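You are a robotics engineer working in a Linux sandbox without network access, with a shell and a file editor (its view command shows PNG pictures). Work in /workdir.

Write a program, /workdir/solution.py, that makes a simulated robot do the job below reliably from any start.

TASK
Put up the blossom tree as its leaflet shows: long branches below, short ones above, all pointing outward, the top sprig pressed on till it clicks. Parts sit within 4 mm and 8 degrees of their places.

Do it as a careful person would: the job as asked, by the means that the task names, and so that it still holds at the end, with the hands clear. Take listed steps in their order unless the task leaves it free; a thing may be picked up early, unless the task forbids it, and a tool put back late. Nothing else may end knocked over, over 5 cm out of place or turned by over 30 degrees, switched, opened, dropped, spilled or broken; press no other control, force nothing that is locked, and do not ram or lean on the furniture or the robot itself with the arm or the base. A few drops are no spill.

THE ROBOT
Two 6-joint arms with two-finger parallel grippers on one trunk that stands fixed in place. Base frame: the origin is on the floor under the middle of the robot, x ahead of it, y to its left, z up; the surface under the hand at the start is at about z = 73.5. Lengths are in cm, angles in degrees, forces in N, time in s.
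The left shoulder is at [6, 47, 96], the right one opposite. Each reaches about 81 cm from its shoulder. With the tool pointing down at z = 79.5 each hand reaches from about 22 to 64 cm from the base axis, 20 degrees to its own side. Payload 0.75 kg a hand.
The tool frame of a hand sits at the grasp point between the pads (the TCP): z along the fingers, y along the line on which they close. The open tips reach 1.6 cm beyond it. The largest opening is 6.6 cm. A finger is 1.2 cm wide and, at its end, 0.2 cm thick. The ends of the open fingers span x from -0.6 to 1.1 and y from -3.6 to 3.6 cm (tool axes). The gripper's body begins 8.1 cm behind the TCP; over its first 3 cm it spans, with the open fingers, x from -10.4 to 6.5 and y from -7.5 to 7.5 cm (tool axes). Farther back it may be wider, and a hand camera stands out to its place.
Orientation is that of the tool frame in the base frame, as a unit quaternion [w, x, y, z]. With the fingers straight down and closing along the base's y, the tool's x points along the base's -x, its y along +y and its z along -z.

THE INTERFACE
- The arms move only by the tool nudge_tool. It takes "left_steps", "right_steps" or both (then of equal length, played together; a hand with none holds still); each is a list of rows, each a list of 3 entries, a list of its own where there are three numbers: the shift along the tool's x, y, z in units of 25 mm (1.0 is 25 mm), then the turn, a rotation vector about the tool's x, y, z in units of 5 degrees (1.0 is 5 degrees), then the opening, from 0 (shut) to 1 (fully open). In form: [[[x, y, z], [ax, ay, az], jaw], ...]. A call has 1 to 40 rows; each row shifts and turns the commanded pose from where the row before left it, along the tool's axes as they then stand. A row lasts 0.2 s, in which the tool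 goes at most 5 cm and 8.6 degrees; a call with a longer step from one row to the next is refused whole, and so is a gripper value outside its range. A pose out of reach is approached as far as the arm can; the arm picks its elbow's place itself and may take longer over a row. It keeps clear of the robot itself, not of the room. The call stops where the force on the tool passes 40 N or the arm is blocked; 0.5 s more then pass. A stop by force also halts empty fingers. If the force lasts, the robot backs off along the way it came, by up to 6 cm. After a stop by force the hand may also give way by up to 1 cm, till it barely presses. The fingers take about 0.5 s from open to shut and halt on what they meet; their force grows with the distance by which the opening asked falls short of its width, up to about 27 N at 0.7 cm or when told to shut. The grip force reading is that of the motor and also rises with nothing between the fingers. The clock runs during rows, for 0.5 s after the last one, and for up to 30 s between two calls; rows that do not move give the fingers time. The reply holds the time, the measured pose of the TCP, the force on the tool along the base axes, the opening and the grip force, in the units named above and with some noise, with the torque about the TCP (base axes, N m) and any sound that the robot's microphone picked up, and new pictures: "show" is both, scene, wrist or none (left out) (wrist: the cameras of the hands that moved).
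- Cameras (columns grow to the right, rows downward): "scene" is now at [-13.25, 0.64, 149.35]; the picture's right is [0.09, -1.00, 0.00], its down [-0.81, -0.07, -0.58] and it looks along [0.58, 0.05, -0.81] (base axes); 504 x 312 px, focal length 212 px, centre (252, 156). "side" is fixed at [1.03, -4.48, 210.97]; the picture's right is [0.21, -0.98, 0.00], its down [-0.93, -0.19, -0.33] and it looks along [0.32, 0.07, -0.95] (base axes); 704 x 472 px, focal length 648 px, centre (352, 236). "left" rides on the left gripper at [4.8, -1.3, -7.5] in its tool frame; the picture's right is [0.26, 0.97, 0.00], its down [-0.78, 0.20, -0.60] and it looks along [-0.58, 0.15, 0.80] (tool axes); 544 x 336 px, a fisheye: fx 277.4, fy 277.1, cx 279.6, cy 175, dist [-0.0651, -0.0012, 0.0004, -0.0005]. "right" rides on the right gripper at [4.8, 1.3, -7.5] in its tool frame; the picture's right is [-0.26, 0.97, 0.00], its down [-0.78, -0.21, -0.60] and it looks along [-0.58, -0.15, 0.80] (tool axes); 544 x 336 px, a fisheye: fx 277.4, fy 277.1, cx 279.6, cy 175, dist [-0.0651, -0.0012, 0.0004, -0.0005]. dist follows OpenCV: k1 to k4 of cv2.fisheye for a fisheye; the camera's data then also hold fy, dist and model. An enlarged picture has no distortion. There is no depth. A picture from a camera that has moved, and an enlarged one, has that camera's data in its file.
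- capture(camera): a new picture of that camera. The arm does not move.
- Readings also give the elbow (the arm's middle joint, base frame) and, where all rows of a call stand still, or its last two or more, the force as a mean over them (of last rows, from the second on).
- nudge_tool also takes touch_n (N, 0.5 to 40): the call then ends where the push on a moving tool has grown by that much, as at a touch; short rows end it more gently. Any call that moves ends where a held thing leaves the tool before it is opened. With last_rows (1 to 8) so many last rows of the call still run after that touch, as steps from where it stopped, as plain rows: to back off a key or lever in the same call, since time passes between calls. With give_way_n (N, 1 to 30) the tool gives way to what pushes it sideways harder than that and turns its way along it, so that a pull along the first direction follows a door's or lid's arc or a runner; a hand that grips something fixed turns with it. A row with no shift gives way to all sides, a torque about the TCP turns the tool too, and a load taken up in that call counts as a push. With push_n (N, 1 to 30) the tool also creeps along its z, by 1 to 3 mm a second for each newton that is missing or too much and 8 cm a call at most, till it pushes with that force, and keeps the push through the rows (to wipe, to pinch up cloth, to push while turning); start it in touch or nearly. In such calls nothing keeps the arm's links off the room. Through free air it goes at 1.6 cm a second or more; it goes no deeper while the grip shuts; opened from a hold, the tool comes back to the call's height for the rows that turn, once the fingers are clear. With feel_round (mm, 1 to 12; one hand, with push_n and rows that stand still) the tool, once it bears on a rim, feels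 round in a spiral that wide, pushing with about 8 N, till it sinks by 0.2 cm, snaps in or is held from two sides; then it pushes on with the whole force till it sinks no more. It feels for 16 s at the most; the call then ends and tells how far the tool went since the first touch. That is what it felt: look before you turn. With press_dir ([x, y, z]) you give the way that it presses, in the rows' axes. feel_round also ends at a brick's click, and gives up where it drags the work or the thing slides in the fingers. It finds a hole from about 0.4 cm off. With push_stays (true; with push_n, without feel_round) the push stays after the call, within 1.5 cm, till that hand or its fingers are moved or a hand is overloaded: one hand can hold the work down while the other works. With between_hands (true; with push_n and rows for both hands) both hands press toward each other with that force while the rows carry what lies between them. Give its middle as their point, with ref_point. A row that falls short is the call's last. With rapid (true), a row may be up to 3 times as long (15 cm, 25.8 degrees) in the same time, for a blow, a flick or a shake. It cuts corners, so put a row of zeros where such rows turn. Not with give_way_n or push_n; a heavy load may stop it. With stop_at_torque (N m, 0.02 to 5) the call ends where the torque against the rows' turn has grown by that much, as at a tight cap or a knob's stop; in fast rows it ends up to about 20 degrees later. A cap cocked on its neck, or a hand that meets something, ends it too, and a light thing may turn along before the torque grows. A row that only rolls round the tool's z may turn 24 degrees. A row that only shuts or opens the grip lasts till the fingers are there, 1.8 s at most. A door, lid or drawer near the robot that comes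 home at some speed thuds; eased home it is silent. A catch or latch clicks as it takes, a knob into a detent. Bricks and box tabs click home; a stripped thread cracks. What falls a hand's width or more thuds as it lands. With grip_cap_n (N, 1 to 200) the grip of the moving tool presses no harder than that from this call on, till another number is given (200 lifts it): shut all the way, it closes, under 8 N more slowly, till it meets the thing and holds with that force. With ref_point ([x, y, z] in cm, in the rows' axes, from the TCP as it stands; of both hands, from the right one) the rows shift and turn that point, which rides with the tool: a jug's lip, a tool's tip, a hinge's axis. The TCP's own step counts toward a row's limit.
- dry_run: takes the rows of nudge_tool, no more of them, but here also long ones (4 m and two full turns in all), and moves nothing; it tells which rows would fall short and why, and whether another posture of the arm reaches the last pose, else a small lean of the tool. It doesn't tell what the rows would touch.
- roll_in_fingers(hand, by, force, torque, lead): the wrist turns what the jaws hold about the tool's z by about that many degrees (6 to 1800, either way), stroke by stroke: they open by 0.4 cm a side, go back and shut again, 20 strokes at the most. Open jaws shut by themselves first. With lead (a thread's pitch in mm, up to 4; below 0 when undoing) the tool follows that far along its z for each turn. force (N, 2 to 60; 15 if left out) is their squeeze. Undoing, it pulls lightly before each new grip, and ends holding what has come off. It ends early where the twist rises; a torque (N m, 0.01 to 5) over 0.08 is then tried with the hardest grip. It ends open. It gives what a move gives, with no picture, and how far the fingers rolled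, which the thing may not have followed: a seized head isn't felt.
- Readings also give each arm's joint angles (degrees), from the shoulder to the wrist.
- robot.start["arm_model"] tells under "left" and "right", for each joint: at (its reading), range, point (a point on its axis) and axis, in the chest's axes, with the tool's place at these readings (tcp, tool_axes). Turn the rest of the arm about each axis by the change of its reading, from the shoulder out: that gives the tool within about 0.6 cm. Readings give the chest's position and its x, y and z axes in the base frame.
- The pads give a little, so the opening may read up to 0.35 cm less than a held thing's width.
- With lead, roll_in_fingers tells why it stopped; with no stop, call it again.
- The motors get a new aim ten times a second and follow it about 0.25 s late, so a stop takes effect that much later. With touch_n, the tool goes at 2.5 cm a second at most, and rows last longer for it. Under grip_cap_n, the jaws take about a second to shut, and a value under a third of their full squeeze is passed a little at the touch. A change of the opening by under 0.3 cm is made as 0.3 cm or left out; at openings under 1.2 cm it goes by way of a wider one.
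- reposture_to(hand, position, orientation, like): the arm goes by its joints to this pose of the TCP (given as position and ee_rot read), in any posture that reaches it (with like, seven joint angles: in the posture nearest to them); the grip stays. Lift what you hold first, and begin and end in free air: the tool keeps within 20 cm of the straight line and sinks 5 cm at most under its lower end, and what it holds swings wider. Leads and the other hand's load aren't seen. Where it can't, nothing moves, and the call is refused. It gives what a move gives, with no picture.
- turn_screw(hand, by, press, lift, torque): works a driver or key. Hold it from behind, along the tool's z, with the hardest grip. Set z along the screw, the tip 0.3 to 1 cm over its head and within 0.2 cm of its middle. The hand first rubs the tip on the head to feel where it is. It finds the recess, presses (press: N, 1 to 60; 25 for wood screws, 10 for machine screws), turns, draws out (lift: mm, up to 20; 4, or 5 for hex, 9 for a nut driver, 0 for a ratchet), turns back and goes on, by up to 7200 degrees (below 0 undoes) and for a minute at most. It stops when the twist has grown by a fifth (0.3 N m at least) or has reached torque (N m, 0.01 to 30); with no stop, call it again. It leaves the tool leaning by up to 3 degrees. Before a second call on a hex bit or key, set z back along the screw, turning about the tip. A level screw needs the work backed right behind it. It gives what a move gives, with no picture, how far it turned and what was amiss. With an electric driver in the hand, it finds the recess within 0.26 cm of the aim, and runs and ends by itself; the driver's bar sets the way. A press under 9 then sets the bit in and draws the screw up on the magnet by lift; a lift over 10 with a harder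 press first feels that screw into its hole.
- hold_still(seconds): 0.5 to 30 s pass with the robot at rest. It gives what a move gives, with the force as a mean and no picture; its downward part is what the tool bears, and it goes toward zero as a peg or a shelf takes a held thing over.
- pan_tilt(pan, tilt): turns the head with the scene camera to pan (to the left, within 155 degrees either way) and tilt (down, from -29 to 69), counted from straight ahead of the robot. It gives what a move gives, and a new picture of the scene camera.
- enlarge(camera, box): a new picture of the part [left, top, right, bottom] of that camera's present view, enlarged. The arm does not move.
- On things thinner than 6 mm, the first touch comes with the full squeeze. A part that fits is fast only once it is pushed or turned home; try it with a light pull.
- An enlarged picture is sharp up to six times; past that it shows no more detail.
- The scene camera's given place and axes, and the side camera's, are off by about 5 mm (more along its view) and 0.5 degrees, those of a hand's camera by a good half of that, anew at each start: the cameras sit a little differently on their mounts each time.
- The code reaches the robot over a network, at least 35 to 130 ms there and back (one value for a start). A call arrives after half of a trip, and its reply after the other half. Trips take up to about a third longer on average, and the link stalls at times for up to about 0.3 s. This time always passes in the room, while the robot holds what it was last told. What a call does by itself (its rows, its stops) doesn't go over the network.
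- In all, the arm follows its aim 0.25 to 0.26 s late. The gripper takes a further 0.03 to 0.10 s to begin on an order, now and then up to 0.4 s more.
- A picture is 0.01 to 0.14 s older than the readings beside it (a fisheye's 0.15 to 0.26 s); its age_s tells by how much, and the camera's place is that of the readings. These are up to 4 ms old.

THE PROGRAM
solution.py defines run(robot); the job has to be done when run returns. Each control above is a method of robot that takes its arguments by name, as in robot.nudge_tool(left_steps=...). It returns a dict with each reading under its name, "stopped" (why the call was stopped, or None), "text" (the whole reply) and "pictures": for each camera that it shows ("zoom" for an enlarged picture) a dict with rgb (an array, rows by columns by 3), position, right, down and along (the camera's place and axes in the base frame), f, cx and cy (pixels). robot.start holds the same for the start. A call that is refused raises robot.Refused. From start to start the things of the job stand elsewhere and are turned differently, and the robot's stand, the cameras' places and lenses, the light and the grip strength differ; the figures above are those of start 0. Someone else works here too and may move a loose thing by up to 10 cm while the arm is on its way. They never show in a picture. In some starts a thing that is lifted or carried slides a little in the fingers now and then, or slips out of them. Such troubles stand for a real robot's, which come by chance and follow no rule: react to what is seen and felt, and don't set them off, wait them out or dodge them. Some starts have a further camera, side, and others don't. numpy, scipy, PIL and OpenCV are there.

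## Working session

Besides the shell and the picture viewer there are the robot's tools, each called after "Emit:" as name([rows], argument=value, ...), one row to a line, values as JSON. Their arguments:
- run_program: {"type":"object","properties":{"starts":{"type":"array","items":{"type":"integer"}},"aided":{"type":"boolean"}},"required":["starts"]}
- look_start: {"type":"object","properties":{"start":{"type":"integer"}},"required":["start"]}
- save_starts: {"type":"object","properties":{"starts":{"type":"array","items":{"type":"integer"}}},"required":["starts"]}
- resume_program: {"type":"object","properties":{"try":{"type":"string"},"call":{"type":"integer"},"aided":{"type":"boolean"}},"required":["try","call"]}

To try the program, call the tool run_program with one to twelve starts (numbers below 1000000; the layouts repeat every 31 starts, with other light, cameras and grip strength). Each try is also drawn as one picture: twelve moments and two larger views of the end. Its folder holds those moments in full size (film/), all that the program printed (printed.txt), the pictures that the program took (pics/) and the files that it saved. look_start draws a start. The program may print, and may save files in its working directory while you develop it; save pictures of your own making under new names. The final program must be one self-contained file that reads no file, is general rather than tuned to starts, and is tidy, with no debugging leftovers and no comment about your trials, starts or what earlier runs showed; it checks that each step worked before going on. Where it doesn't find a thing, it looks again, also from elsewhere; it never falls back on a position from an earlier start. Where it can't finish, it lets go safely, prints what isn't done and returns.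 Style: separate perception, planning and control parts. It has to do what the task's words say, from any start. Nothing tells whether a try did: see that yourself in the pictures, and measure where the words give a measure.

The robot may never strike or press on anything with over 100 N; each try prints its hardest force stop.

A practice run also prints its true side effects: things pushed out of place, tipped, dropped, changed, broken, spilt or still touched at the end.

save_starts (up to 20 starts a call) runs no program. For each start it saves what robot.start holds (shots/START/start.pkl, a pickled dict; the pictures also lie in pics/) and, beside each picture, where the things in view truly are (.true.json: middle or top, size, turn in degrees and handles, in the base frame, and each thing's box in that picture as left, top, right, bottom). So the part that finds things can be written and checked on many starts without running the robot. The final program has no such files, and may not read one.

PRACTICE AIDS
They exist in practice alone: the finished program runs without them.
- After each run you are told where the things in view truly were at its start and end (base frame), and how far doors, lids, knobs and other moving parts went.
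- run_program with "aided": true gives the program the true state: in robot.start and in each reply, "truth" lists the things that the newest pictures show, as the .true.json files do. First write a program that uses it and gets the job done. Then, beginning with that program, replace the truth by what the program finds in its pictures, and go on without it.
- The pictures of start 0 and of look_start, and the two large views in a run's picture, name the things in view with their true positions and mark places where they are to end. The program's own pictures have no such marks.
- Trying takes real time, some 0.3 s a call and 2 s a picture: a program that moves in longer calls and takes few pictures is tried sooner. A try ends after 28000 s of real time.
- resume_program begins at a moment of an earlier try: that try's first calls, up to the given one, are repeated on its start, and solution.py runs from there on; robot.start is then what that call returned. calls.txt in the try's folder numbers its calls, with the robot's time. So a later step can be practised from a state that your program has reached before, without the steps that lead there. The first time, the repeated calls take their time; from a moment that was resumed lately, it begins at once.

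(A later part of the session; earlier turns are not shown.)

```bash
cd /workdir && cat src/j_eyes.py
```

```text
from g_world import *

HEAD_PAN, HEAD_TILT, TILE = -3, 50, (105, 65)
GOOD_MATCH, LEAST_SQUASH = 0.55, 0.81
LEAST_EDGE = {"pot": 25, "trunk": 20, "long": 4.5, "short": 4.0, "sprig": 2.5}
STANDING, IN_SEAT = spread([0.15, 0.15, 0.03], [0.3, 0.3, 1]), spread([0.04, 0.04, 0.4], 1.5)


class Eyes:
    """Takes pictures, and finds and follows the things of the kit in them."""

    def __init__(self, robot, room):
        self.robot, self.room = robot, room
        self.lenses = {camera: robot.start["pictures"][camera] for camera in HANDS}
        self.tints = {camera: [] for camera in (*HANDS, "scene")}

    def turn_head(self, pan=0.0, tilt=0.0):
        self.lenses["scene"] = self.robot.pan_tilt(pan=HEAD_PAN + pan, tilt=HEAD_TILT + tilt)["pictures"]["scene"]

    def eye(self, camera):
        lens, room = self.lenses[camera], self.room
        base = room.tool(camera) @ camera_mount(camera) if camera in HANDS else frame(lens["position"], lens["along"], lens["right"])
        return base @ room.belief.value[camera]

    def spots(self, camera, points):
        """Where points lie in the camera's plain picture."""
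        lens, X = self.lenses[camera], apply(inv(self.eye(camera)), points)
        radius = np.hypot(X[:, 0], X[:, 1]) + 1e-9
        angle = np.minimum(np.arctan2(radius, X[:, 2]), 1.4)
        bent = angle * (1 + lens["dist"][0] * angle ** 2 + lens["dist"][1] * angle ** 4) if camera in HANDS else np.tan(angle)
        return [lens["cx"], lens["cy"]] + X[:, :2] * (lens["f"] * bent / radius)[:, None]

    def enlarge(self, camera, box):
        return self.robot.enlarge(camera=camera, box=[int(edge) for edge in box])["pictures"]["zoom"]

    def view(self, camera, picture, distance):
        tint = board_tint(picture["rgb"])
        self.tints[camera] += [] if tint is None else [tint]
        tint = np.median(self.tints[camera] or self.tints["scene"] or [BOARD_TINT], 0)
        return View(picture, camera, tint, distance, dict(self.room.joints), dict(self.room.openings))

    def shoot(self, camera, centre, radius):
        """An enlarged view of a ball of the room, in a list; empty if the camera does not face it."""
        eye, size = self.eye(camera), np.array(self.lenses[camera]["rgb"].shape[1::-1])
        distance = apply(inv(eye), centre)[2]
        if distance < 3:
            return []
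        spots = self.spots(camera, apply(frame(centre, centre - eye[:3, 3], eye[:3, 0]), circle(radius, 0)))
        rim = [60, 0] if camera in HANDS else [0, 0]
        low, high = np.maximum(spots.min(0), rim), np.minimum(spots.max(0), size - rim)
        if (high - low).min() < 20:
            return []
        return [self.view(camera, self.enlarge(camera, np.r_[low, high]), distance)]

    def panorama(self):
        """The whole table in one sharp view, joined from enlarged tiles of the scene camera."""
        spots = self.spots("scene", grid([22, 82], [-48, 40], [74, 84]))
        low, high = np.maximum(spots.min(0), 0), np.minimum(spots.max(0), self.lenses["scene"]["rgb"].shape[1::-1])
        corners = grid(*[np.linspace(a, b - size, int(np.ceil((b - a) / (size - 1)))).astype(int) for a, b, size in zip(low, high, TILE)])
        tiles = [self.enlarge("scene", np.r_[corner, corner + TILE]) for corner in corners]
        centres = np.array([[tile["cx"], tile["cy"]] for tile in tiles])
        centre = centres.max(0)
        size = (centre - centres.min(0) + tiles[0]["rgb"].shape[1::-1]).astype(int)
        rgb = np.zeros((size[1], size[0], 3), np.uint8)
        for tile, offset in zip(tiles, centre - centres):
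            cv2.warpAffine(tile["rgb"], np.c_[np.eye(2), offset], size.tolist(), rgb, cv2.INTER_LINEAR, cv2.BORDER_TRANSPARENT)
        return self.view("scene", {**tiles[0], "rgb": rgb, "cx": centre[0], "cy": centre[1]}, 98)

    def shots(self, views):
        return [(view, self.room.belief.camera(view)) for view in views]

    def fronts(self, view, without):
        """What may stand in front of a thing in this view."""
        return self.room.things(without, view.joints) + self.room.hands(HANDS, view.joints, view.openings)

    def screens(self, views, without):
        return [view.screen(self.fronts(view, without) + [(BLOCKS, self.room.place(self.room.board))], camera) for view, camera in self.shots(views)]

    def best_fit(self, views, guesses, screens, prior=None):
        """Of guesses (model, pose), the one whose edges and colours suit best: score, model, pose, and edge lengths."""
        shots, fits = self.shots(views), []
        for model, T in guesses:
            T, (matched, open_) = snap(model, shots, T, screens)
            score = agreement(model, shots, T[None], 0.15)[0] + 0.5 * matched - 0.15 * open_ + (prior or self.gravity(model))(T[None])[0]
            fits.append((score, model, T, np.array([matched, open_])))
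        return max(fits, key=lambda fit: fit[0])

    def near(self, belief, views, body, screens):
        """The best pose for a body within its doubt."""
        model, T = body.form, belief.place(body, views[-1].joints)
        middle, A = apply(T, model.shape.middle), belief.sway(views[-1], body)
        doubt = A @ belief.cov @ A.T + np.diag(spread(0.06, 0.4) ** 2)
        firmness = np.linalg.inv(doubt)

        def prior(poses):
            d = np.c_[apply(poses, [model.shape.middle])[:, 0] - middle, rotvec(poses[:, :3, :3] @ T[:3, :3].T)]
            return -0.4 * np.sqrt(np.einsum("ni,ij,nj->n", d, firmness, d) + 4)

        fit = self.best_fit(views, [(model, T)], screens, prior)
        if fit[3][0] < 0.78 * fit[3][1]:
            for view, camera in self.shots(views):
                view.uncover()
                view.cover(self.fronts(view, [body]), camera, apply(inv(camera), middle)[2] - 1, -0.05)
            steps = RANDOM.multivariate_normal(np.zeros(6), doubt, 2000) * RANDOM.uniform(0, 2, (2000, 1))
            poses = jiggle(np.repeat(T[None], len(steps), 0), model.shape.middle, steps)
            poses, _ = climb(model, self.shots(views), poses, prior, np.minimum(np.sqrt(np.diag(doubt)), spread(0.5, 9)), 15)
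            fit = max(fit, self.best_fit(views, [(model, guess) for guess in poses[:3]], screens, prior), key=lambda fit: fit[0])
        return fit[2]

    def observe(self, views, *bodies):
        """Refine the poses of bodies from views; returns those that were found where they were thought to be."""
        room = self.room
        if not views:
            return []
        for body in bodies:
            body.form = body.model
            if body.model is SPRIG and body.hand:
                body.form = SPRIG.squeezed(room.belief.value[body][1, :3], min((room.openings[body.hand] + 0.12) / CAP_WIDTH, LEAST_SQUASH))
        screens = {body: self.screens(views, [body]) for body in bodies}
        guesses = {body: self.near(room.belief, views, body, screens[body]) for body in bodies}
        pairs = [(view, body, hides) for body in bodies for view, hides in zip(views, screens[body])]
        while pairs:
            belief, lengths = room.belief.trace(pairs, guesses)
            good = (lengths[:, 0] > 0.35 * lengths[:, 1]) & (lengths[:, 0] > 1)
            for body in bodies:
                own = np.array([pair[1] is body for pair in pairs])
                matched, open_ = lengths[own].sum(0)
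                good &= ~own | (matched > max(GOOD_MATCH * open_, LEAST_EDGE[body.model.name]))
            if good.all():
                room.belief = belief
                break
            pairs = [pair for pair, keep in zip(pairs, good) if keep]
        return [body for body in bodies if any(pair[1] is body for pair in pairs)]

    def track(self, views, doubts):
        """Observe bodies that may each have moved by some doubt, or by much more if need be; True if all were seen."""
        before = self.room.belief
        seen = list(doubts)
        for _ in range(2):
            self.room.belief = before.copy()
            for body, sigma in doubts.items():
                self.room.belief.loosen(body, sigma * (1 if body in seen else 4), body.grasp.point if body.hand else None)
            seen = self.observe(views, *doubts)
            if len(seen) == len(doubts):
                return True
        return False

    def track_in_seat(self, views, body, seat):
        """Observe a part that has been let go in a seat, where only its height is in doubt; True if it was seen there."""
        host = self.room.host(body.model)
        if not self.track(views, {host: STANDING}):
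            return False
        self.room.belief.tie(body, host, seat, IN_SEAT)
        return bool(self.observe(views, body))

    def presence(self, views, body, paint=None):
        """How much of the body (cm2) the colours show where it is thought to be, less what they show to be otherwise."""
        self.clear_known(views, [body])
        return agreement(body.model, self.shots(views), self.room.place(body)[None], 0.15, paint)[0] if views else 0.0

    def check_tree(self, views):
        """Strike off the mounted parts that the colours show to be gone."""
        room = self.room
        for index, seat in list(room.mounted.items()):
            del room.mounted[index]
            part = room.add(PLACES[index][0], room.place(room.trunk) @ seat, IN_SEAT)
            if self.presence(views, part) > -2:
                room.mounted[index] = seat
            room.forget(part)

    def find_board(self, view):
        t, (x, y) = np.linspace(-1, 1, 14), BOARD_HALF
        rim = np.r_[np.c_[np.full(14, -x), y * t], np.c_[25 * t - 6, np.full(14, y)], np.c_[25 * t - 6, np.full(14, -y)]]
        outward = np.repeat([[-1, 0], [0, 1], [0, -1]], 14, 0)
        X = np.r_[np.c_[rim - outward, np.zeros(len(rim))], np.c_[rim + 1.2 * outward, np.full(len(rim), TABLE_TOP - BOARD_TOP)]]
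        poses = upright(grid(np.arange(46, 76, 0.7), np.arange(-22, 16, 0.7), [BOARD_TOP], np.arange(-7.5, 8, 1.5)))
        contrast = view.blurred(view.layer("board") - view.layer("table") - view.layer("bark"), 0.7)
        seen = view.read(contrast[None], 0, view.pixel(apply(inv(self.room.belief.camera(view)) @ poses, X)))
        score = seen[:, :len(rim)].mean(1) - seen[:, len(rim):].mean(1)
        if score.max() > 0.6:
            board, T = self.room.board, poses[score.argmax()]
            self.room.belief.put(board, T, spread([1, 1, 0.02], [0.02, 0.02, 1]))
            self.room.belief, _ = self.room.belief.trace([(view, board, None)], {board: T}, (1, 0.6, 0.3, 0.2))

    def field(self, heights):
        """Points of a grid over the board and the table round it, outside the leaflet."""
        X = grid(np.arange(-37, 22, 0.5), np.arange(-48, 45, 0.5), heights)
        return apply(self.room.place(self.room.board), X[(X[:, 0] < 10) | (np.abs(X[:, 1]) > 21)])

    def resting(self, model, turns, spot, eye):
        """Poses that rest on the board with the model's coloured part where the eye sees the spot."""
        T, balls, heart = turns.copy(), carry(turns, model.shape.balls), apply(turns, [model.heart])[:, 0]
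        height = BOARD_TOP - 0.2 - (balls[..., 2] - balls[..., 3]).min(-1) + heart[:, 2]
        T[:, :3, 3] = eye + (spot - eye) * ((height - eye[2]) / (spot[2] - eye[2]))[:, None] - heart
        return T

    def gravity(self, model):
        def prior(T):
            gap = 0 * T[:, 0, 0] if model is TRUNK and self.room.planted else self.room.floor_gap(model, T)
            return -3 * np.maximum(-gap - 0.3, 0) - 1.5 * np.clip(gap - 0.3, 0, 3)
        return prior

    def clear_known(self, views, without=(), decoy=PRINTED_BLOSSOMS):
        """Take what is known, and the leaflet's pictures of the kit, out of the search."""
        for view, camera in self.shots(views):
            view.uncover()
            view.cover(self.fronts(view, without) + [(decoy, self.room.place(self.room.board))], camera)

    def adopt(self, views, body, fit, sigma):
        """Take a fitted pose for the body's, if its edges bear that out."""
        _, _, T, (matched, open_) = fit
        self.room.belief.put(body, T, sigma)
        return matched > GOOD_MATCH * open_ and bool(self.observe(views, body))

    def find_pot(self, views):
        pot, shots = self.room.pot, self.shots(views)
        self.room.forget(pot)
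        self.clear_known(views, decoy=LEAFLET)
        for spot in patches(shots, "moss", self.field([MOSS_TOP]), 3, 2):
            around = np.arange(-3, 3.1, 0.5)
            poses = upright(grid(spot[0] + around, spot[1] + around, [BOARD_TOP], np.arange(-45, 45, 5)))
            poses, _ = climb(POT, shots, poses, lambda T: 0, spread([0.5, 0.5, 0], [0, 0, 6]), 15)
            fit = self.best_fit(views, [(POT, T) for T in poses[:2]], self.screens(views, [pot]))
            level = upright([[*fit[2][:2, 3], BOARD_TOP, yaw_of(fit[2])]])[0]
            if self.adopt(views, pot, (0, POT, level, fit[3]), spread([0.6, 0.6, 0.03], [0.1, 0.1, 4])):
                return
        self.room.forget(pot)

    def trunk_guesses(self, shots):
        """Likely poses of the trunk, standing or lying, where its sockets show."""
        spots = patches(shots, "socket", self.field([3, 6, 9, 12] if len(shots) > 1 else [8]), 0.7, 7)
        if not spots:
            return []
        spot, around, poses = np.median(spots, 0), np.arange(-4, 4.1, 1), []
        standing, lying = np.array([turn(2, yaw) for yaw in range(0, 360, 8)]), all_turns()[np.abs(all_turns()[:, 2, 2]) < 0.6]
        for turns, offsets in ((standing, around), (lying, around[1::2])):
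            resting = self.resting(TRUNK, turns, spot, shots[0][1][:3, 3])
            poses += list(climb(TRUNK, shots, np.concatenate([shift(x, y) @ resting for x, y in grid(offsets, offsets)]), self.gravity(TRUNK))[0][:2])
        poses = np.array([climb(TRUNK, shots, (T @ turn(2, 90 * k))[None], self.gravity(TRUNK), keep=6)[0][0] for T in poses for k in range(4)])
        return poses[np.argsort(-agreement(TRUNK, shots, poses, 0.15))[:5]]

    def find_trunk(self, views):
        room = self.room
        room.forget(room.trunk)
        for potted in [True] * (room.planted and room.known(room.pot)) + [False]:
            self.clear_known(views, decoy=LEAFLET)
            poses = room.place(room.pot) @ np.array(TRUNK_SEATS) if potted else self.trunk_guesses(self.shots(views))
            if len(poses):
                fit = self.best_fit(views, [(TRUNK, T) for T in poses], self.screens(views, [room.trunk, "mounted"]))
                if self.adopt(views, room.trunk, fit, spread(0.5, 4)):
                    room.planted = potted
                    return
                room.forget(room.trunk)

    def hanging(self, point, spot):
        """Poses in all orientations with a point of the thing at the spot."""
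        poses = all_turns().copy()
        poses[:, :3, 3] = spot - apply(poses, [point])[:, 0]
        return poses

    def holder_guesses(self, shots, model, spot):
        """The likeliest pose of a branch in a holder with its blossoms near the spot, if the colours allow one."""
        stands = self.room.place(self.room.board) @ STANDS
        score = agreement(model, shots, stands, 0.4) - 99 * (np.linalg.norm(apply(stands, [model.heart])[:, 0] - spot, axis=1) > 8)
        return [(model, stands[score.argmax()])] if model is not SPRIG and score.max() > 0 else []

    def nearby_guesses(self, shots, model, T):
        """Likely poses of a part that was thought to lie so."""
        poses = [T, *climb(model, shots, T[None], self.gravity(model), keep=6)[0][:2]]
        return [(model, guess) for guess in poses] + self.holder_guesses(shots, model, apply(T, model.heart))

    def blossom_guesses(self, shots, spot):
        """For each kind of part, likely poses with its blossoms at the spot."""
        guesses = []
        for model in (LONG, SHORT, SPRIG):
            poses = self.hanging(model.heart, spot) if len(shots) > 1 else self.resting(model, all_turns(), spot, shots[0][1][:3, 3])
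            guesses += [(model, T) for T in climb(model, shots, poses, self.gravity(model))[0][:3]] + self.holder_guesses(shots, model, spot)
        return guesses

    def peg_guesses(self, shots, spot):
        poses = self.hanging([0, 0, -BRANCH_PEG / 2], spot)
        return [(model, T) for model in (LONG, SHORT) for T in climb(model, shots, poses, self.gravity(model), spread(0.2, 9))[0][:2]]

    def find_parts(self, views, centre=None, radius=7.5):
        """Find the loose parts that aren't known for sure: all from one far view, or those round a point from close views.

        A part is sure once close views bear its edges out, and for as long as no view's colours speak against it."""
        room, shots, close = self.room, self.shots(views), centre is not None
        for part in room.loose():
            part.sure = part.sure and self.presence(views, part) > -1
        old = [(part, room.place(part)) for part in room.loose() if not (part.sure or close and norm(room.middle(part) - centre) > radius)]
        X = centre + grid(*[np.arange(-radius, radius, 0.5)] * 3) if close else self.field([2])
        X = X[(np.linalg.norm((X - centre)[:, :2], axis=1) < radius) & (X[:, 2] > TABLE_TOP)] if close else X
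        for part, _ in old:
            room.forget(part)
        self.clear_known(views)
        lots, found = [self.nearby_guesses(shots, part.model, T) for part, T in old], []
        for _ in range(2):
            lots += [self.blossom_guesses(shots, spot) for spot in patches(shots, "bloom", X, 1.5, 3 if close else 12)]
            lots += [self.peg_guesses(shots, spot) for spot in patches(shots, "peg", X, 0.35, 2 * close)]
            screens = self.screens(views, [])
            for _, model, T, _ in sorted((self.best_fit(views, lot, screens) for lot in lots), key=lambda fit: -fit[0]):
                whole, blossoms = (agreement(model, shots, T[None], 0.15, paint)[0] for paint in (None, "bloom"))
                if whole > 1.5 and blossoms > 0.3 and clearance(room.things(), carry(T, model.shape.balls), 0) > -0.9:
                    found.append(room.add(model, T, spread(0.4, 6)))
                    for view, camera in shots:
                        view.cover([(model.shape, T)], camera)
            lots = []
            self.clear_known(views)
        for part, T in old:
            likely = max(agreement(part.model, shots, T[None], 0.15, paint)[0] for paint in (None, "bloom")[:1 + close]) > -1
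            if likely and clearance(room.things(), carry(T, part.model.shape.balls), 0) > -0.5:
                room.add(part.model, T, spread(0.4, 6))
        for part in found:
            part.sure = close and bool(self.observe(views, part))
```

```bash
cd /workdir && cat src/m_skills.py
```

```text
from l_plan import *

PARKED = {hand: inverse(hand, frame([30, 46 * SIDE[hand], 110], [0.2, 0, -1], [-1, 0, 0]))[0] for hand in HANDS}
IN_HAND, SLID = spread(0.1, 1.5), spread([0.6, 0.6, 0.05], [0.3, 0.3, 3])
PRESS_FORCES = (5, 9, 13, 17, 21, 25, 29)


class Moves:
    """Moves the arms through the room, and the hands' cameras to where they see."""

    def __init__(self, robot):
        self.room = Room()
        self.robot = Link(robot, self.room)
        self.arms = {hand: Arm(self.robot, self.room, hand) for hand in HANDS}
        self.eyes, self.planner = Eyes(self.robot, self.room), Planner(self.room)

    def reach(self, hand, opening=0.0):
        room, load, bounds = self.room, self.room.load(hand), None
        span, A = room.belief.span(("joints", hand)), np.zeros((6, len(room.belief.cov)))
        A[:, span] = jacobian(hand, room.posture(hand), room.tool(hand)[:3, 3])
        margin = np.clip(2 * room.belief.doubt(A)[0] - 1.5, 0, 3)
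        if load:
            middle, edge = apply(room.belief.value[load], [load.model.shape.middle]), room.place(room.board)[0, 3] - BOARD_HALF[0]
            load, bounds = carry(room.belief.value[load], load.model.shape.balls), lambda T: apply(T, middle)[..., 0, 0] - edge + SAFE_GAP
        return Reach(hand, room.obstacles(hand), max(opening, room.openings[hand]), load, bounds, margin)

    def in_the_way(self, hand, postures):
        """Whether the other arm stands too near to these postures."""
        room, load = self.room, self.room.load(hand)
        load = load and carry(room.belief.value[load], load.model.shape.balls)
        return Reach(hand, room.limbs([OTHER[hand]]), FULL_OPENING, load).gap(np.array(postures), 5.0).min() < 3

    def route(self, hand, q, opening=0.0):
        arm = self.arms[hand]
        if arm.adrift:
            arm.anchor()
        return self.reach(hand, opening).route(arm.q, q)

    def run(self, hand, path, rest=1):
        """Follow a route; an arm that stalls on the way, as it may with a straight wrist, sets out anew."""
        arm, loaded, goal = self.arms[hand], self.room.load(hand), path[-1]
        for _ in range(3):
            arm.follow(path, 0.7 if loaded else 1.0, rest, corners=True)
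            self.room.belief.loosen(("joints", hand), np.full(6, np.radians(0.05) * min(travel(path[0], goal) / 30, 1)))
            if self.emptied(hand):
                raise Setback(f"the {loaded.model.name} has slipped out of the {hand} hand")
            if apart(arm.tool, forward(hand, goal))[0] < 2 and np.abs(arm.q - goal).max() < 0.3:
                return
            arm.adrift = True
            if abs(arm.q[4]) > 0.1 or not (path := self.route(hand, goal, arm.asked)):
                break
        raise Setback(f"the {hand} arm did not get where it was sent")

    def emptied(self, hand):
        return self.room.load(hand) and self.room.openings[hand] < 0.25

    def go(self, hand, q, opening=0.0, also=()):
        """Bring an arm to a posture; the other one is parked first if it stands in the way of it, or of the postures to come."""
        idle = not self.room.load(OTHER[hand])
        path = None if idle and self.in_the_way(hand, [q, *also]) else self.route(hand, q, opening)
        if path is None and idle:
            self.park(OTHER[hand])
            path = self.route(hand, q, opening)
        if path is None:
            raise Setback(f"the {hand} arm finds no free way")
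        self.run(hand, path)

    def park(self, hand):
        if travel(self.arms[hand].q, PARKED[hand]) > 5:
            path = self.route(hand, PARKED[hand])
            if path is None:
                raise Setback(f"the {hand} arm finds no way back")
            self.run(hand, path)

    def swing_aside(self):
        """Raise both hands from where they start, and swing them out of the view."""
        for hand, arm in self.arms.items():
            arm.anchor()
            raised = nearest_posture(hand, shift(z=max(0, 108 - arm.tool[2, 3])) @ arm.tool, arm.q)
            arm.follow([arm.q, raised, PARKED[hand]], corners=True)

    def retreat(self, hand):
        """Take a hand straight out of a tight spot: upward with a load, else the way its fingers point."""
        arm, load = self.arms[hand], self.room.load(hand)
        if not load and arm.asked == 0:
            arm.grip(self.room.openings[hand] + PLAY)
        reach = self.reach(hand)
        if reach.gap(arm.q) < 0.8:
            goals = [shift(z=LIFT) @ arm.tool, shift(z=LIFT / 2) @ arm.tool @ shift(z=-BACK / 2), arm.tool @ shift(z=-BACK)]
            paths = [line(hand, arm.q, goal) for goal in goals]
            gains = [reach.gap(path[1:]).mean() - 9 * (not in_range(path[-1], 2)) for path in paths] + np.eye(3)[0 if load else 2] * 0.3
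            if gains.max() > reach.gap(arm.q):
                arm.follow(paths[gains.argmax()], free=False)

    def face(self, hand, points, used, **options):
        """Bring a hand's camera to where it sees the points from a new side, which is added to those used."""
        room, arm = self.room, self.arms[hand]
        reach = self.reach(hand, FULL_OPENING)
        for q in reach.viewpoints(arm.q, points, room.obstacles(hand), used, **options):
            path = self.route(hand, q, FULL_OPENING)
            if path:
                arm.asked = FULL_OPENING if reach.gap(arm.q) > 1 else arm.asked
                self.run(hand, path, rest=2)
                used.append(unit(self.eyes.eye(hand)[:3, 3] - points.mean(0)))
                return True
        return False

    def marks(self, body):
        return apply(self.room.place(body), LANDMARKS[body.model.name])

    def shoot(self, cameras, centre, radius):
        return [view for camera in cameras for view in self.eyes.shoot(camera, centre, radius)]

    def picture(self, cameras, body):
        shape = body.model.shape
        return self.shoot(cameras, self.room.middle(body), 0.5 * (shape.high - shape.low).max() + 2.5)


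class Skills(Moves):
    """Picks parts up, passes them from hand to hand, lays them down, and sets them in."""

    def fetch(self, hand, body, grasp, q, gently=False):
        """Go to a posture a little way off a thing, come up to it under the camera's eye, and shut the fingers on it."""
        room, arm, pads = self.room, self.arms[hand], apply(inv(grasp.tool), grasp.point)
        arm.asked = grasp.width + PLAY
        self.go(hand, q, arm.asked, [nearest_posture(hand, room.place(body) @ grasp.tool, q)])
        views = self.picture([hand] + [body.hand] * bool(body.hand), body)
        if not self.eyes.track(views, {body: spread(0.2, 1.5)}) and max(self.eyes.presence(views, body, paint) for paint in (None, "bloom")) < 0.5:
            raise Setback(f"the {body.model.name} is not where it was")
        goal = room.place(body) @ grasp.tool
        far, angle = apart(arm.tool, goal @ shift(z=-BACK), pads)
        if far > 1.5 or angle > 12:
            raise Setback(f"the {body.model.name} has moved")
        arm.slide(goal @ shift(z=-2.4))
        arm.settle(goal @ shift(z=-2.4), -goal[:3, 2], pads, 0.2)
        arm.slide(goal, free=False, slack=0.8)
        held = arm.grip(0, LIGHT_GRIP if grasp.rough or gently else FULL_GRIP)
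        if not (0.4 < held if grasp.rough else 0.45 * grasp.width < held < grasp.width + (0.25 if gently else 0.6)):
            self.let_go(hand, grasp)
            raise Setback(f"the fingers missed the {body.model.name}")
        if not body.hand:
            room.belief.value[body] = pose(p=-arm.tool[:3, 1] * apply(inv(arm.tool) @ room.place(body), grasp.point)[1]) @ room.place(body)
        room.belief.hand_to(body, hand, room.joints)
        room.belief.loosen(body, spread(0.3, 8) if grasp.rough else spread(0.15, 4), grasp.point)
        body.grasp, body.failures = grasp, 0

    def let_go(self, hand, grasp):
        arm = self.arms[hand]
        if body := self.room.load(hand):
            self.room.belief.hand_to(body, None, self.room.joints)
        arm.grip(grasp.width + PLAY)
        arm.slide(arm.tool @ shift(z=-BACK), 1.0, free=False, slack=2.0)

    def squeeze(self, body):
        self.arms[body.hand].grip(0, LIGHT_GRIP if body.grasp.rough else FULL_GRIP)

    def draw_out(self, body):
        """Ease a lightly held peg out of its hole; held off its axis it would wedge, so then it is rocked on the way."""
        room, hand, name = self.room, body.hand, body.model.name
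        arm, start, axis = self.arms[hand], room.place(body), unit(np.cross(UP, body.grasp.point)) * (norm(body.grasp.point[:2]) > 0.5)
        sway = 0.25 * norm(axis) * unit((arm.tool[:3, 3] - SHOULDER[hand]) * [1, 1, 0])
        try:
            for heights in np.linspace(0, DEPTH[name] + 1.4, 121 if axis.any() else 11)[1:].reshape(5, -1):
                phases = 2 * np.pi * np.linspace(0, 1, len(heights) + 1)[1:]
                rocked = [moved(np.eye(4), np.r_[height * UP, axis * np.radians(2 + 3 * np.sin(2 * phase))], TIPS[name] + UP)
                          for height, phase in zip(heights, phases)]
                tools = [pose(p=sway * np.sin(3 * phase)) @ start @ T @ inv(room.belief.value[body]) for T, phase in zip(rocked, phases)]
                arm.glide(along(hand, arm.q, tools), tools[-1], 1.3, free=False)
            self.squeeze(body)
            self.measure(body)
            if room.plugged(body):
                raise Setback(f"the {name} sticks in its hole")
        except Setback:
            if room.plugged(body):
                arm.relax()
                body.sure = False
                self.let_go(hand, body.grasp)
            raise

    def pick_up(self, pick):
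        arm, body, plugged = self.arms[pick.hand], pick.body, self.room.plugged(pick.body)
        self.planner.misses.append(self.room.middle(body))
        body.sure = False
        self.fetch(pick.hand, body, pick.grasp, pick.posture, gently=plugged)
        if plugged:
            self.draw_out(body)
        else:
            arm.slide(shift(z=LIFT) @ arm.tool, 0.8, rest=2, free=False, slack=1.5)
            self.measure(body)
        self.planner.misses.pop()

    def measure(self, body):
        """Learn how a part lies in the hand: with that hand's camera, and with the other's if that is not enough."""
        hand, used = body.hand, []
        for attempt in range(4):
            if self.emptied(hand):
                break
            helped = attempt > 0 and self.face(OTHER[hand], self.marks(body), used, rise=(0, 80))
            if attempt > 0 and not helped:
                self.go(hand, self.planner.waiting_place(body))
            body.sure = self.eyes.track(self.picture([OTHER[hand]] * helped + [hand, "scene"], body), {body: IN_HAND})
            if body.sure:
                return
        raise Setback(f"the {body.model.name} can't be made out in the hand")

    def hand_over(self, body, grasp, offered, poised):
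        giver, taker, given = body.hand, OTHER[body.hand], body.grasp
        self.go(giver, offered)
        self.fetch(taker, body, grasp, nearest_posture(taker, self.room.place(body) @ grasp.tool @ shift(z=-BACK), poised))
        body.sure = False
        self.let_go(giver, given)
        if not self.eyes.track(self.picture([giver, taker, "scene"], body), {body: 2 * IN_HAND}):
            self.measure(body)
        body.sure = True

    def lay_down(self, body):
        room, hand = self.room, body.hand
        self.go(hand, self.planner.resting_place(body))
        self.eyes.track(self.picture([hand, "scene"], body), {body: IN_HAND})
        arm, fingers = self.arms[hand], carry(room.tool(hand), gripper(body.grasp.width + PLAY).balls)
        drop = min(room.floor_gap(body.model, room.place(body)[None])[0], (fingers[:, 2] - fingers[:, 3]).min() - BOARD_TOP)
        arm.slide(shift(z=-drop) @ arm.tool, free=False, slack=LIFT)
        body.sure = False
        self.let_go(hand, body.grasp)

    def slide_tree(self, pick, move):
        """Slide the pot over the board, holding it by the trunk; the soft arm trails, and is led on by as much."""
        room, arm = self.room, self.arms[pick.hand]
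        seat, height = inv(room.place(room.pot)) @ room.place(room.trunk), room.place(room.pot)[2, 3]
        self.fetch(pick.hand, room.trunk, pick.grasp, pick.posture)
        try:
            goal = move @ arm.tool
            arm.slide(goal, 0.4, free=False, slack=4.0)
            arm.slide(pose(p=(goal - arm.tool)[:3, 3] * [0.8, 0.8, 0]) @ goal, 0.4, free=False, slack=6.0)
        finally:
            arm.relax()
            self.let_go(pick.hand, pick.grasp)
            pot = room.place(room.trunk) @ inv(seat)
            room.belief.put(room.pot, upright([[*pot[:2, 3], height, yaw_of(pot)]])[0], SLID)
            room.belief.tie(room.trunk, room.pot, seat, STANDING)
        if not self.eyes.track(self.picture([pick.hand, "scene"], room.trunk), dict.fromkeys([room.trunk, room.pot], STANDING)):
            raise Setback("the tree is not where it was slid to")

    def over(self, body, seat, height):
        """The tool pose that holds a part at that height over its seat."""
        return self.room.place(self.room.host(body.model)) @ seat @ shift(z=height) @ inv(self.room.belief.value[body])

    def offset(self, body, seat):
        """Where a part's tip is, from where it will be once the part is seated."""
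        tip = TIPS[body.model.name]
        return apply(inv(self.room.place(self.room.host(body.model)) @ seat) @ self.room.place(body), tip) - tip

    def mouth(self, body, seat):
        return apply(self.room.place(self.room.host(body.model)) @ seat, TIPS[body.model.name]) + DEPTH[body.model.name] * UP

    def compare(self, body, seat):
        """Look at a part and its seat together, with all cameras; True if both were seen."""
        views = self.shoot([*HANDS, "scene"], self.mouth(body, seat) + UP, 10 if body.model is TRUNK else 6.5)
        if body.hand is None:
            return self.eyes.track_in_seat(views, body, seat)
        return self.eyes.track(views, {body: IN_HAND, self.room.host(body.model): STANDING})

    def attend(self, watcher, body, seat):
        """Move a hand's camera about until a part and its seat are seen together."""
        mouth = self.mouth(body, seat)
        points, used = mouth + np.outer([-0.8, 0.2, 1.2, 2.2, 3.2][body.model is TRUNK:], UP), [unit(self.eyes.eye(OTHER[watcher])[:3, 3] - mouth)]
        for _ in range(3):
            self.face(watcher, points, used, distance=(14, 22), rise=(10, 50))
            if self.compare(body, seat):
                return
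        raise Setback(f"the {body.model.name} and its seat can't be made out together")

    def enter(self, body, seat):
        """From over its seat, lower a part's tip into the mouth; True if it went in."""
        arm, depth = self.arms[body.hand], DEPTH[body.model.name]
        high = self.over(body, seat, depth + 0.7)
        far, angle = apart(arm.tool, high)
        if far > 2.5 or angle > 12:
            raise Setback(f"the {body.model.name} or its seat has moved")
        arm.slide(high, 0.4, slack=2.0)
        if not self.compare(body, seat):
            self.attend(OTHER[body.hand], body, seat)
        low = self.over(body, seat, depth + 0.3)
        arm.slide(low, 0.4, slack=2.0)
        arm.settle(low, UP, apply(self.room.belief.value[body], TIPS[body.model.name]), 0.07)
        arm.slide(self.over(body, seat, depth - 0.7), 0.3, rest=2, free=False, slack=2.0)
        self.compare(body, seat)
        offset = self.offset(body, seat)
        return offset[2] < depth - 0.3 and norm(offset[:2]) < 0.35

    def push_home(self, body, seat):
        for height in (-0.15, -0.4, -0.7):
            self.arms[body.hand].slide(self.over(body, seat, height), 0.3, rest=2, free=False, slack=3.0)
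            if self.offset(body, seat)[2] < 0.2:
                return
            self.compare(body, seat)

    def press(self, body, seat):
        """Press the sprig down, harder step by step and keeping it straight, till it clicks."""
        arm, goal, lean = self.arms[body.hand], self.over(body, seat, 0), np.zeros(6)
        tip = self.room.place(body)[:3, 3]
        for force in PRESS_FORCES:
            sunk = -self.offset(body, seat)[2]
            if self.room.clicked or sunk > 0.7:
                break
            straight = nearest_posture(body.hand, shift(z=-sunk) @ goal, arm.q)
            lean += 0.7 * (straight - arm.q)
            arm.follow([arm.q, straight + lean], rest=3, free=False, force=(tip, -force * UP))
        arm.relax((tip, -2 * UP))

    def fix(self, body, seat):
        """Bring a part that has entered its seat home, let go of it, and see that it sits."""
        room, hand = self.room, body.hand
        try:
            self.push_home(body, seat)
            if body.model is SPRIG:
                self.press(body, seat)
        finally:
            body.sure, body.failures = False, 0
            self.let_go(hand, body.grasp)
        if not self.compare(body, seat):
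            self.attend(OTHER[hand], body, seat)
        body.sure = True
        room.book()
        if room.lodging(body):
            raise Setback(f"the {body.model.name} is not home yet")

    def revisit(self, body, watcher):
        """See whether, and how deep, a part sits in the seat where it was last."""
        try:
            self.attend(watcher, body, self.room.lodging(body).seat)
        except Setback:
            body.failures += 1
            if body.failures > 2:
                self.room.forget(body)
            raise
        body.sure = True
        self.room.book()

    def push_in(self, pick):
        """Grip a part that stands out of its seat, and bring it home."""
        seat = self.room.lodging(pick.body).seat
        pick.body.sure = False
        self.fetch(pick.hand, pick.body, pick.grasp, pick.posture)
        self.fix(pick.body, seat)

    def insert(self, body, seat, q):
        """Set a part into its seat, while the other hand's camera looks on."""
        self.go(body.hand, q, also=[nearest_posture(body.hand, self.over(body, seat, 0), q)])
        self.attend(OTHER[body.hand], body, seat)
        self.room.clicked = False
        if not any(self.enter(body, seat) for _ in range(4)):
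            raise Setback(f"the {body.model.name} does not go in")
        self.fix(body, seat)
```

```bash
cd /workdir && cat src/n_job.py src/k_control.py
```

```text
from m_skills import *

MOST_STEPS, MOST_SETBACKS, MOST_SEARCHES = 150, 30, 4
TALLEST = BOARD_TOP + 9.5
SEARCH_SPOTS = [(0, 0), (2, -19), (2, 19), (-22, -17), (-22, 17), (-22, 0), (-24, -36), (-24, 36), (0, -38), (0, 38)]


class Impasse(Exception):
    """The job can't be finished."""


class Job(Skills):
    """Keeps the picture of the room up to date, and builds the tree in the leaflet's order."""

    def __init__(self, robot):
        super().__init__(robot)
        self.uncalibrated, self.searches = list(HANDS), 0

    def nearer_hand(self, point):
        """The free hand that is best placed to look at a point."""
        return min((hand for hand in HANDS if not self.room.load(hand)), key=lambda hand: norm(point - SHOULDER[hand]))

    def stand_clear(self):
        """Take both hands out of the scene camera's view; one with a load waits over an open spot."""
        room = self.room
        if load := room.held():
            self.squeeze(load)
            load.sure = False
            if self.emptied(load.hand):
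                room.belief.hand_to(load, None, room.joints)
                if load is room.trunk or not room.lodging(load):
                    room.forget(load)
        hands = sorted(HANDS, key=lambda hand: bool(room.load(hand)))
        for hand in hands:
            self.retreat(hand)
        for hand in sorted(hands, key=lambda hand: (bool(room.load(hand)), -self.reach(hand).gap(room.posture(hand), 8.0))):
            if room.load(hand):
                self.go(hand, self.planner.waiting_place(room.load(hand)))
            else:
                self.park(hand)

    def update(self, views):
        """Find, in a far view, what isn't known."""
        room, eyes = self.room, self.eyes
        for body, find in ((room.pot, eyes.find_pot), (room.trunk, eyes.find_trunk)):
            if not room.known(body):
                find(views)
        room.book()
        eyes.find_parts(views)

    def survey(self):
        """Look over the whole table with the scene camera, and check what is known against it."""
        room, eyes = self.room, self.eyes
        eyes.turn_head(*RANDOM.uniform(-4, 4, 2) * ("scene" in eyes.lenses))
        views = [eyes.panorama()]
        eyes.find_board(views[0])
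        if not room.known(room.board):
            raise Setback("the board can't be made out")
        for body in (room.pot, room.trunk):
            if room.known(body) and not body.hand:
                before = room.place(body)
                if eyes.track(views, {body: 2 * STANDING}) or eyes.presence(views, body) > -1:
                    body.sure = body.sure and apart(before, room.place(body))[0] < 0.7
                else:
                    room.forget(body)
        self.update(views)
        if room.known(room.trunk):
            eyes.check_tree(views)

    def calibrate(self):
        """Learn the arms' offsets from views of the trunk and the pot."""
        room = self.room
        targets = [body for body in (room.trunk, room.trunk, room.trunk, room.pot, room.trunk) if room.known(body)]
        for hand in self.uncalibrated[:] if targets else ():
            used, seen = [], 0
            while seen < 5 and len(used) < 9 and self.face(hand, self.marks(body := targets[len(used) % len(targets)]), used, distance=(22, 30), above=TALLEST):
                seen += self.eyes.track(self.picture([hand], body), {body: 0.2 * STANDING})
            if seen < 3:
                raise Setback(f"the {hand} hand's camera has seen too little")
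            self.uncalibrated.remove(hand)
            self.park(hand)

    def inspect(self, body):
        """Take two close views of a loose thing, or of the place where it was."""
        room, centre, used, views = self.room, self.room.middle(body), [], []
        nearer, marks = self.nearer_hand(centre), np.r_[self.marks(body), apply(room.place(body), [body.model.heart] * 2) + 3 * UP]
        for hand in (nearer, nearer, OTHER[nearer], OTHER[nearer]):
            if len(views) < 2 and self.face(hand, marks, used, distance=(19, 28), above=TALLEST):
                views += self.shoot([hand], centre, 11 if body is room.trunk else 9)
        if body is room.trunk and views:
            if not self.eyes.track(views, {body: spread(0.3, 3)}):
                self.eyes.find_trunk(views)
            body.sure = room.known(body)
        elif len(views) == 2:
            self.eyes.find_parts(views, centre)
        room.book()

    def take_stock(self):
        """Look closely at each loose thing that isn't known for sure; it takes both hands, free and calibrated."""
        room, visited = self.room, []
        while not self.uncalibrated and not room.held():
            bodies = room.loose() + [room.trunk] * (room.known(room.trunk) and not room.planted)
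            doubtful = [body for body in bodies if not body.sure and sum(norm(spot - room.middle(body)) < 4 for spot in visited) < 3]
            if not doubtful:
                return
            body = min(doubtful, key=lambda body: room.middle(body)[1])
            visited.append(room.middle(body))
            self.inspect(body)

    def search(self, kinds):
        """Go over the table with the hands' cameras till these kinds of things are all there."""
        room = self.room
        if self.searches == MOST_SEARCHES:
            raise Impasse("not found: " + ", ".join(model.name for model in kinds))
        self.searches += 1
        for x, y in SEARCH_SPOTS:
            centre = apply(room.place(room.board), [x, y, 2])
            hand = self.nearer_hand(centre)
            if self.face(hand, centre + circle(8, 0, 6), [], distance=(32, 42), rise=(50, 89)) and (views := self.shoot([hand], centre, 17)):
                self.update(views)
                self.take_stock()
            if not kinds & room.missing():
                return
        for part in room.loose():
            part.sure = False

    def deliver(self, body):
        """Bring a held part a step nearer to its place; one that has no way there is laid down."""
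        room, planner = self.room, self.planner
        body.failures += 1
        if body.model is not room.due() or body.failures > 4:
            return self.lay_down(body)
        if not body.sure:
            self.measure(body)
        seats = planner.seats(body.model)
        cost, seat, q = (np.inf, None, None) if body.grasp.rough else planner.best_put(body, seats)
        if cost > HAND_OVER:
            takes = planner.takes(body, planner.outlook(body.model, seats, [body]))
            for k in np.argsort(takes)[:6]:
                grasp = grasps_for(body.model).each[k]
                if takes[k] + 0.5 < min(cost, 2 * DETOUR) and (meeting := planner.meeting(body, grasp)):
                    return self.hand_over(body, grasp, *meeting)
        return self.insert(body, seat, q) if np.isfinite(cost) else self.lay_down(body)

    def advance(self):
        """Take the next step."""
        room = self.room
        self.calibrate()
        self.take_stock()
        missing, lodged = room.missing(), next((body for body in [room.trunk] + room.parts if room.lodging(body)), None)
        if missing & {POT, TRUNK}:
            self.search(missing & {POT, TRUNK})
        elif room.held():
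            self.deliver(room.held())
        elif lodged and lodged.sure:
            self.push_in(self.planner.firm_pick(lodged))
        elif lodged:
            self.revisit(lodged, self.nearer_hand(room.middle(lodged)))
        elif room.due() in missing or missing and not self.searches:
            self.search(missing)
        elif room.due():
            self.take_next()

    def take_next(self):
        room, planner = self.room, self.planner
        pick, aside = planner.next_pick()
        if not pick.body:
            raise Setback(f"no {room.due().name} can be got at")
        if aside and pick.body is room.trunk:
            planner.slides_left -= 1
            return self.slide_tree(pick, planner.slide)
        self.pick_up(pick)
        if aside:
            self.lay_down(pick.body)

    def work(self):
        """Go on until a fresh look shows the tree standing; after a setback, stand clear and look again."""
        room, setbacks, fresh = self.room, 0, False
        for _ in range(MOST_STEPS):
            try:
                if not (fresh and room.due()):
                    if room.known(room.board):
                        self.stand_clear()
                    self.survey()
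                    fresh = True
                    if not room.due():
                        return
                self.advance()
            except Setback as setback:
                print(f"Setback: {setback}.")
                setbacks, fresh = setbacks + 1, False
                if setbacks == MOST_SETBACKS:
                    break
        raise Impasse("too many attempts")

    def give_up(self):
        """Lay down what is held, take the hands away, and tell what isn't done."""
        room = self.room
        for hand in HANDS if room.known(room.board) else ():
            with suppress(Setback):
                if room.load(hand):
                    self.lay_down(room.load(hand))
                self.retreat(hand)
                self.park(hand)
        undone = ["trunk"] * (not room.planted) + [model.name for index, (model, _) in enumerate(PLACES) if index not in room.mounted]
        print("Not mounted:", ", ".join(undone))


def run(robot):
    job = Job(robot)
    try:
        job.swing_aside()
        job.work()
        print("The tree stands, and the sprig has clicked on.")
    except (Impasse, Setback) as reason:
        print(f"Giving up: {reason}.")
        job.give_up()
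import re
from j_eyes import *
from i_grasps import *

# A joint rests off its command by a sag, and by a friction band against its last move; both grow with its load.
SAG, SAG_SLOPE = np.radians([0, -0.12, 0, 0, 0, 0]), np.radians([0, -0.85, -0.95, -5.8, -3.5, 0])
BAND, BAND_SLOPE = np.radians([0.23, 0.18, 0.2, 0.09, 0.07, 0.15]), np.radians([0, 0.37, 0.35, 0.8, 0.7, 0])
CARRIED = np.array([[1.2, 1, 1], [1.2, 1, 1], [0, 1, 1], [0, 0, 1], [0, 0, 1], [0, 0, 1]])
STICK = np.radians([0.1, 0.25, 0.3, 0.45, 0.45, 0.3])
STIFFNESS = np.array([60.0, 250.0, 200.0, 25.0, 40.0, 12.0]) * 100
MOST_EXTRA, OVERTRAVEL = np.radians(1.2), np.radians([2, 2, 5, 2, 2, 2])
FULL_GRIP, LIGHT_GRIP = 200, 12


class Link:
    """The robot's controls; it listens for the sprig's catch, and turns a refusal into a setback."""

    def __init__(self, robot, room):
        self.robot, self.room, self.start = robot, room, robot.start

    def __getattr__(self, control):
        def call(**arguments):
            try:
                reply = getattr(self.robot, control)(**arguments)
            except self.robot.Refused as refusal:
                raise Setback(f"{control} was refused: {refusal}") from None
            for sound in re.findall(r"snap|pop", " ".join(re.findall(r"^heard.*", reply["text"], re.MULTILINE))):
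                self.room.clicked = sound == "snap"
            return reply
        return call


def lag(hand, q):
    """The sag and the friction band of each joint."""
    T, axes, points = chain(hand, q)
    masses = np.stack([points[2], points[3], apply(T, [-1, 0, -12])])
    load = -(np.cross(axes[:, None], masses - points[:, None])[..., 2] * CARRIED).sum(1) / 100
    return SAG + SAG_SLOPE * load, BAND + BAND_SLOPE * np.abs(load)


class Arm:
    """Drives one arm in joint space, allowing for the sag and friction of its soft joints."""

    def __init__(self, robot, room, hand):
        self.robot, self.room, self.hand = robot, room, hand
        self.take(robot.start)
        self.asked, self.extra, self.aim, self.adrift = FULL_OPENING, np.zeros(6), self.read, True

    def take(self, reply):
        """Keep a reply's readings; the joint readings are refined by the finer reading of the position."""
        for hand in HANDS:
            q = np.radians(np.delete(reply[hand + "_joint angles"], 2))
            tcp = forward(hand, q)[:3, 3]
            J = jacobian(hand, q, tcp)[:3]
            self.room.joints[hand] = q + J.T @ np.linalg.solve(J @ J.T + 400 * np.eye(3), reply[hand + "_position"] - tcp)
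            self.room.openings[hand] = reply[hand + "_grip_width"]

    @property
    def read(self):
        return self.room.joints[self.hand]

    @property
    def q(self):
        return self.room.posture(self.hand)

    @property
    def tool(self):
        return self.room.tool(self.hand)

    def rows(self, aims, pace):
        """Rows of the robot's steps that lead the command through these joint angles."""
        rows, last = [], self.aim
        for aim in aims:
            count = 1 + int(np.abs(aim - last).max() / np.radians(11 * pace))
            while True:
                T = forward(self.hand, np.linspace(last, aim, count + 1))
                step = inv(T[:-1]) @ T[1:]
                turns = np.degrees(rotvec(step[:, :3, :3]))
                excess = max(np.linalg.norm(step[:, :3, 3], axis=1).max() / 4.0, np.linalg.norm(turns, axis=1).max() / 8.4) / pace
                if excess <= 1:
                    break
                count = max(count + 1, int(count * excess))
            rows += [[(s[:3, 3] / 2.5).tolist(), (w / 5).tolist(), self.asked / FULL_OPENING] for s, w in zip(step, turns)]
            last = aim
        return rows

    def command(self, aims, pace=1.0, rest=0, **options):
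        rows = self.rows(list(aims) + [aims[-1]] * rest, pace)
        for first in range(0, len(rows), 40):
            self.adrift, adrift = True, self.adrift
            reply = self.robot.nudge_tool(**{self.hand + "_steps": rows[first:first + 40]}, **options)
            self.take(reply)
            if reply["stopped"]:
                self.aim, self.extra = self.read + lag(self.hand, self.read)[0], np.zeros(6)
                raise Setback(f"the {self.hand} arm stopped: {reply['stopped']}")
            self.adrift = adrift
        self.aim = np.array(aims[-1])

    def learn(self, extra, gain):
        """Correct the model of the joints' lag; too large a correction means that the command has drifted."""
        self.extra = np.clip(self.extra + gain * np.clip(extra - self.extra, -MOST_EXTRA, MOST_EXTRA), -MOST_EXTRA, MOST_EXTRA)
        self.adrift = self.adrift or np.abs(extra).max() > 1.5 * MOST_EXTRA

    def follow(self, path, pace=1.0, rest=1, corners=False, free=True, force=None):
        """Go through joint waypoints, the first being where the arm is; a force (point, vector) is led in on the way."""
        path, before = np.array(path) - self.room.belief.value["joints", self.hand], self.read
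        count, self.extra = len(path) - 1, self.extra * (not corners)
        ahead = path[np.minimum(np.arange(count) + (1 if corners else 3), count)] - path[:-1]
        ahead[-1] = path[-1] - path[max(count - (1 if corners else 3), 0)]
        sense = np.clip(ahead / np.radians(0.06), -1, 1)
        sag, band = np.swapaxes([lag(self.hand, q) for q in path[1:]], 0, 1)
        aims = path[1:] + sag + sense * band + self.extra
        if force is not None:
            aims += np.linspace(0, 1, count + 1)[1:, None] * (force[1] @ jacobian(self.hand, self.q, force[0])[:3]) / STIFFNESS
        self.command(np.repeat(aims, 2, 0)[:-1] if corners else aims, pace, rest)
        if free:
            sag, band = lag(self.hand, self.read)
            sliding = (self.read - before) * np.trunc(sense[-1]) > np.radians(0.08)
            self.learn(np.where(sliding, self.aim - self.read - sag - sense[-1] * band, self.extra), 0.4 if corners else 0.7)

    def glide(self, path, goal, slack, **options):
        """Go through close joint waypoints that lead to a goal; the tool has to end within `slack` of it."""
        path = np.clip(path, np.minimum(JOINT_LOW - OVERTRAVEL, self.q), np.maximum(JOINT_HIGH + OVERTRAVEL, self.q))
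        if apart(forward(self.hand, path[-1]), goal)[0] > 0.3 * slack or np.abs(np.diff(path, axis=0)).max() > 0.3:
            raise Setback(f"the {self.hand} arm can't reach that far")
        self.follow(path, **options)
        if apart(self.tool, goal)[0] > slack:
            raise Setback(f"the {self.hand} hand was held up on its way")

    def slide(self, goal, step=0.6, slack=1.0, **options):
        """Move the tool in a straight line."""
        self.glide(line(self.hand, self.q, goal, step), goal, slack, **options)

    def relax(self, force=None):
        """Stop pressing or pulling on what the hand holds, but for this force."""
        self.follow([self.q, self.q], rest=2, free=False, force=force)

    def settle(self, goal, away, point, tolerance):
        """Bring a point of the tool to where the goal has it: come up anew from the side `away`, allowing for the last miss."""
        target = nearest_posture(self.hand, goal, self.q)
        back = nearest_posture(self.hand, pose(p=0.3 * away) @ goal, target) - target
        target = target - self.room.belief.value["joints", self.hand]
        sense, (sag, band) = np.where(back < 0, 1, -1), lag(self.hand, target)
        wind = back - 2.2 * sense * (band + STICK)
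        for _ in range(4):
            far, angle = apart(self.tool, goal, point)
            if far < tolerance and angle < 10 * tolerance:
                break
            self.command(target + sag + sense * band + self.extra + np.outer([1, 1, 0.64, 0.32, 0], wind), rest=1)
            self.learn(self.extra + target - self.read, 0.7)

    def grip(self, opening, force=FULL_GRIP, rest=2):
        self.asked = min(opening, FULL_OPENING)
        self.command([self.aim], rest=rest + 5 * (force < FULL_GRIP), grip_cap_n=force)
        return self.room.openings[self.hand]

    def anchor(self):
        """Make the robot's command agree with ours again, where the arm is; only in free air."""
        self.aim, self.extra = self.read + lag(self.hand, self.read)[0], np.zeros(6)
        T, angles = forward(self.hand, self.aim), np.degrees(self.aim).tolist()
        quaternion = np.roll(Rotation.from_matrix(T[:3, :3]).as_quat(), 1)
        self.adrift = False
        with suppress(Setback):
            self.take(self.robot.reposture_to(hand=self.hand, position=T[:3, 3].tolist(), orientation=quaternion.tolist(),
                                              like=angles[:2] + [0.0] + angles[2:]))
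```

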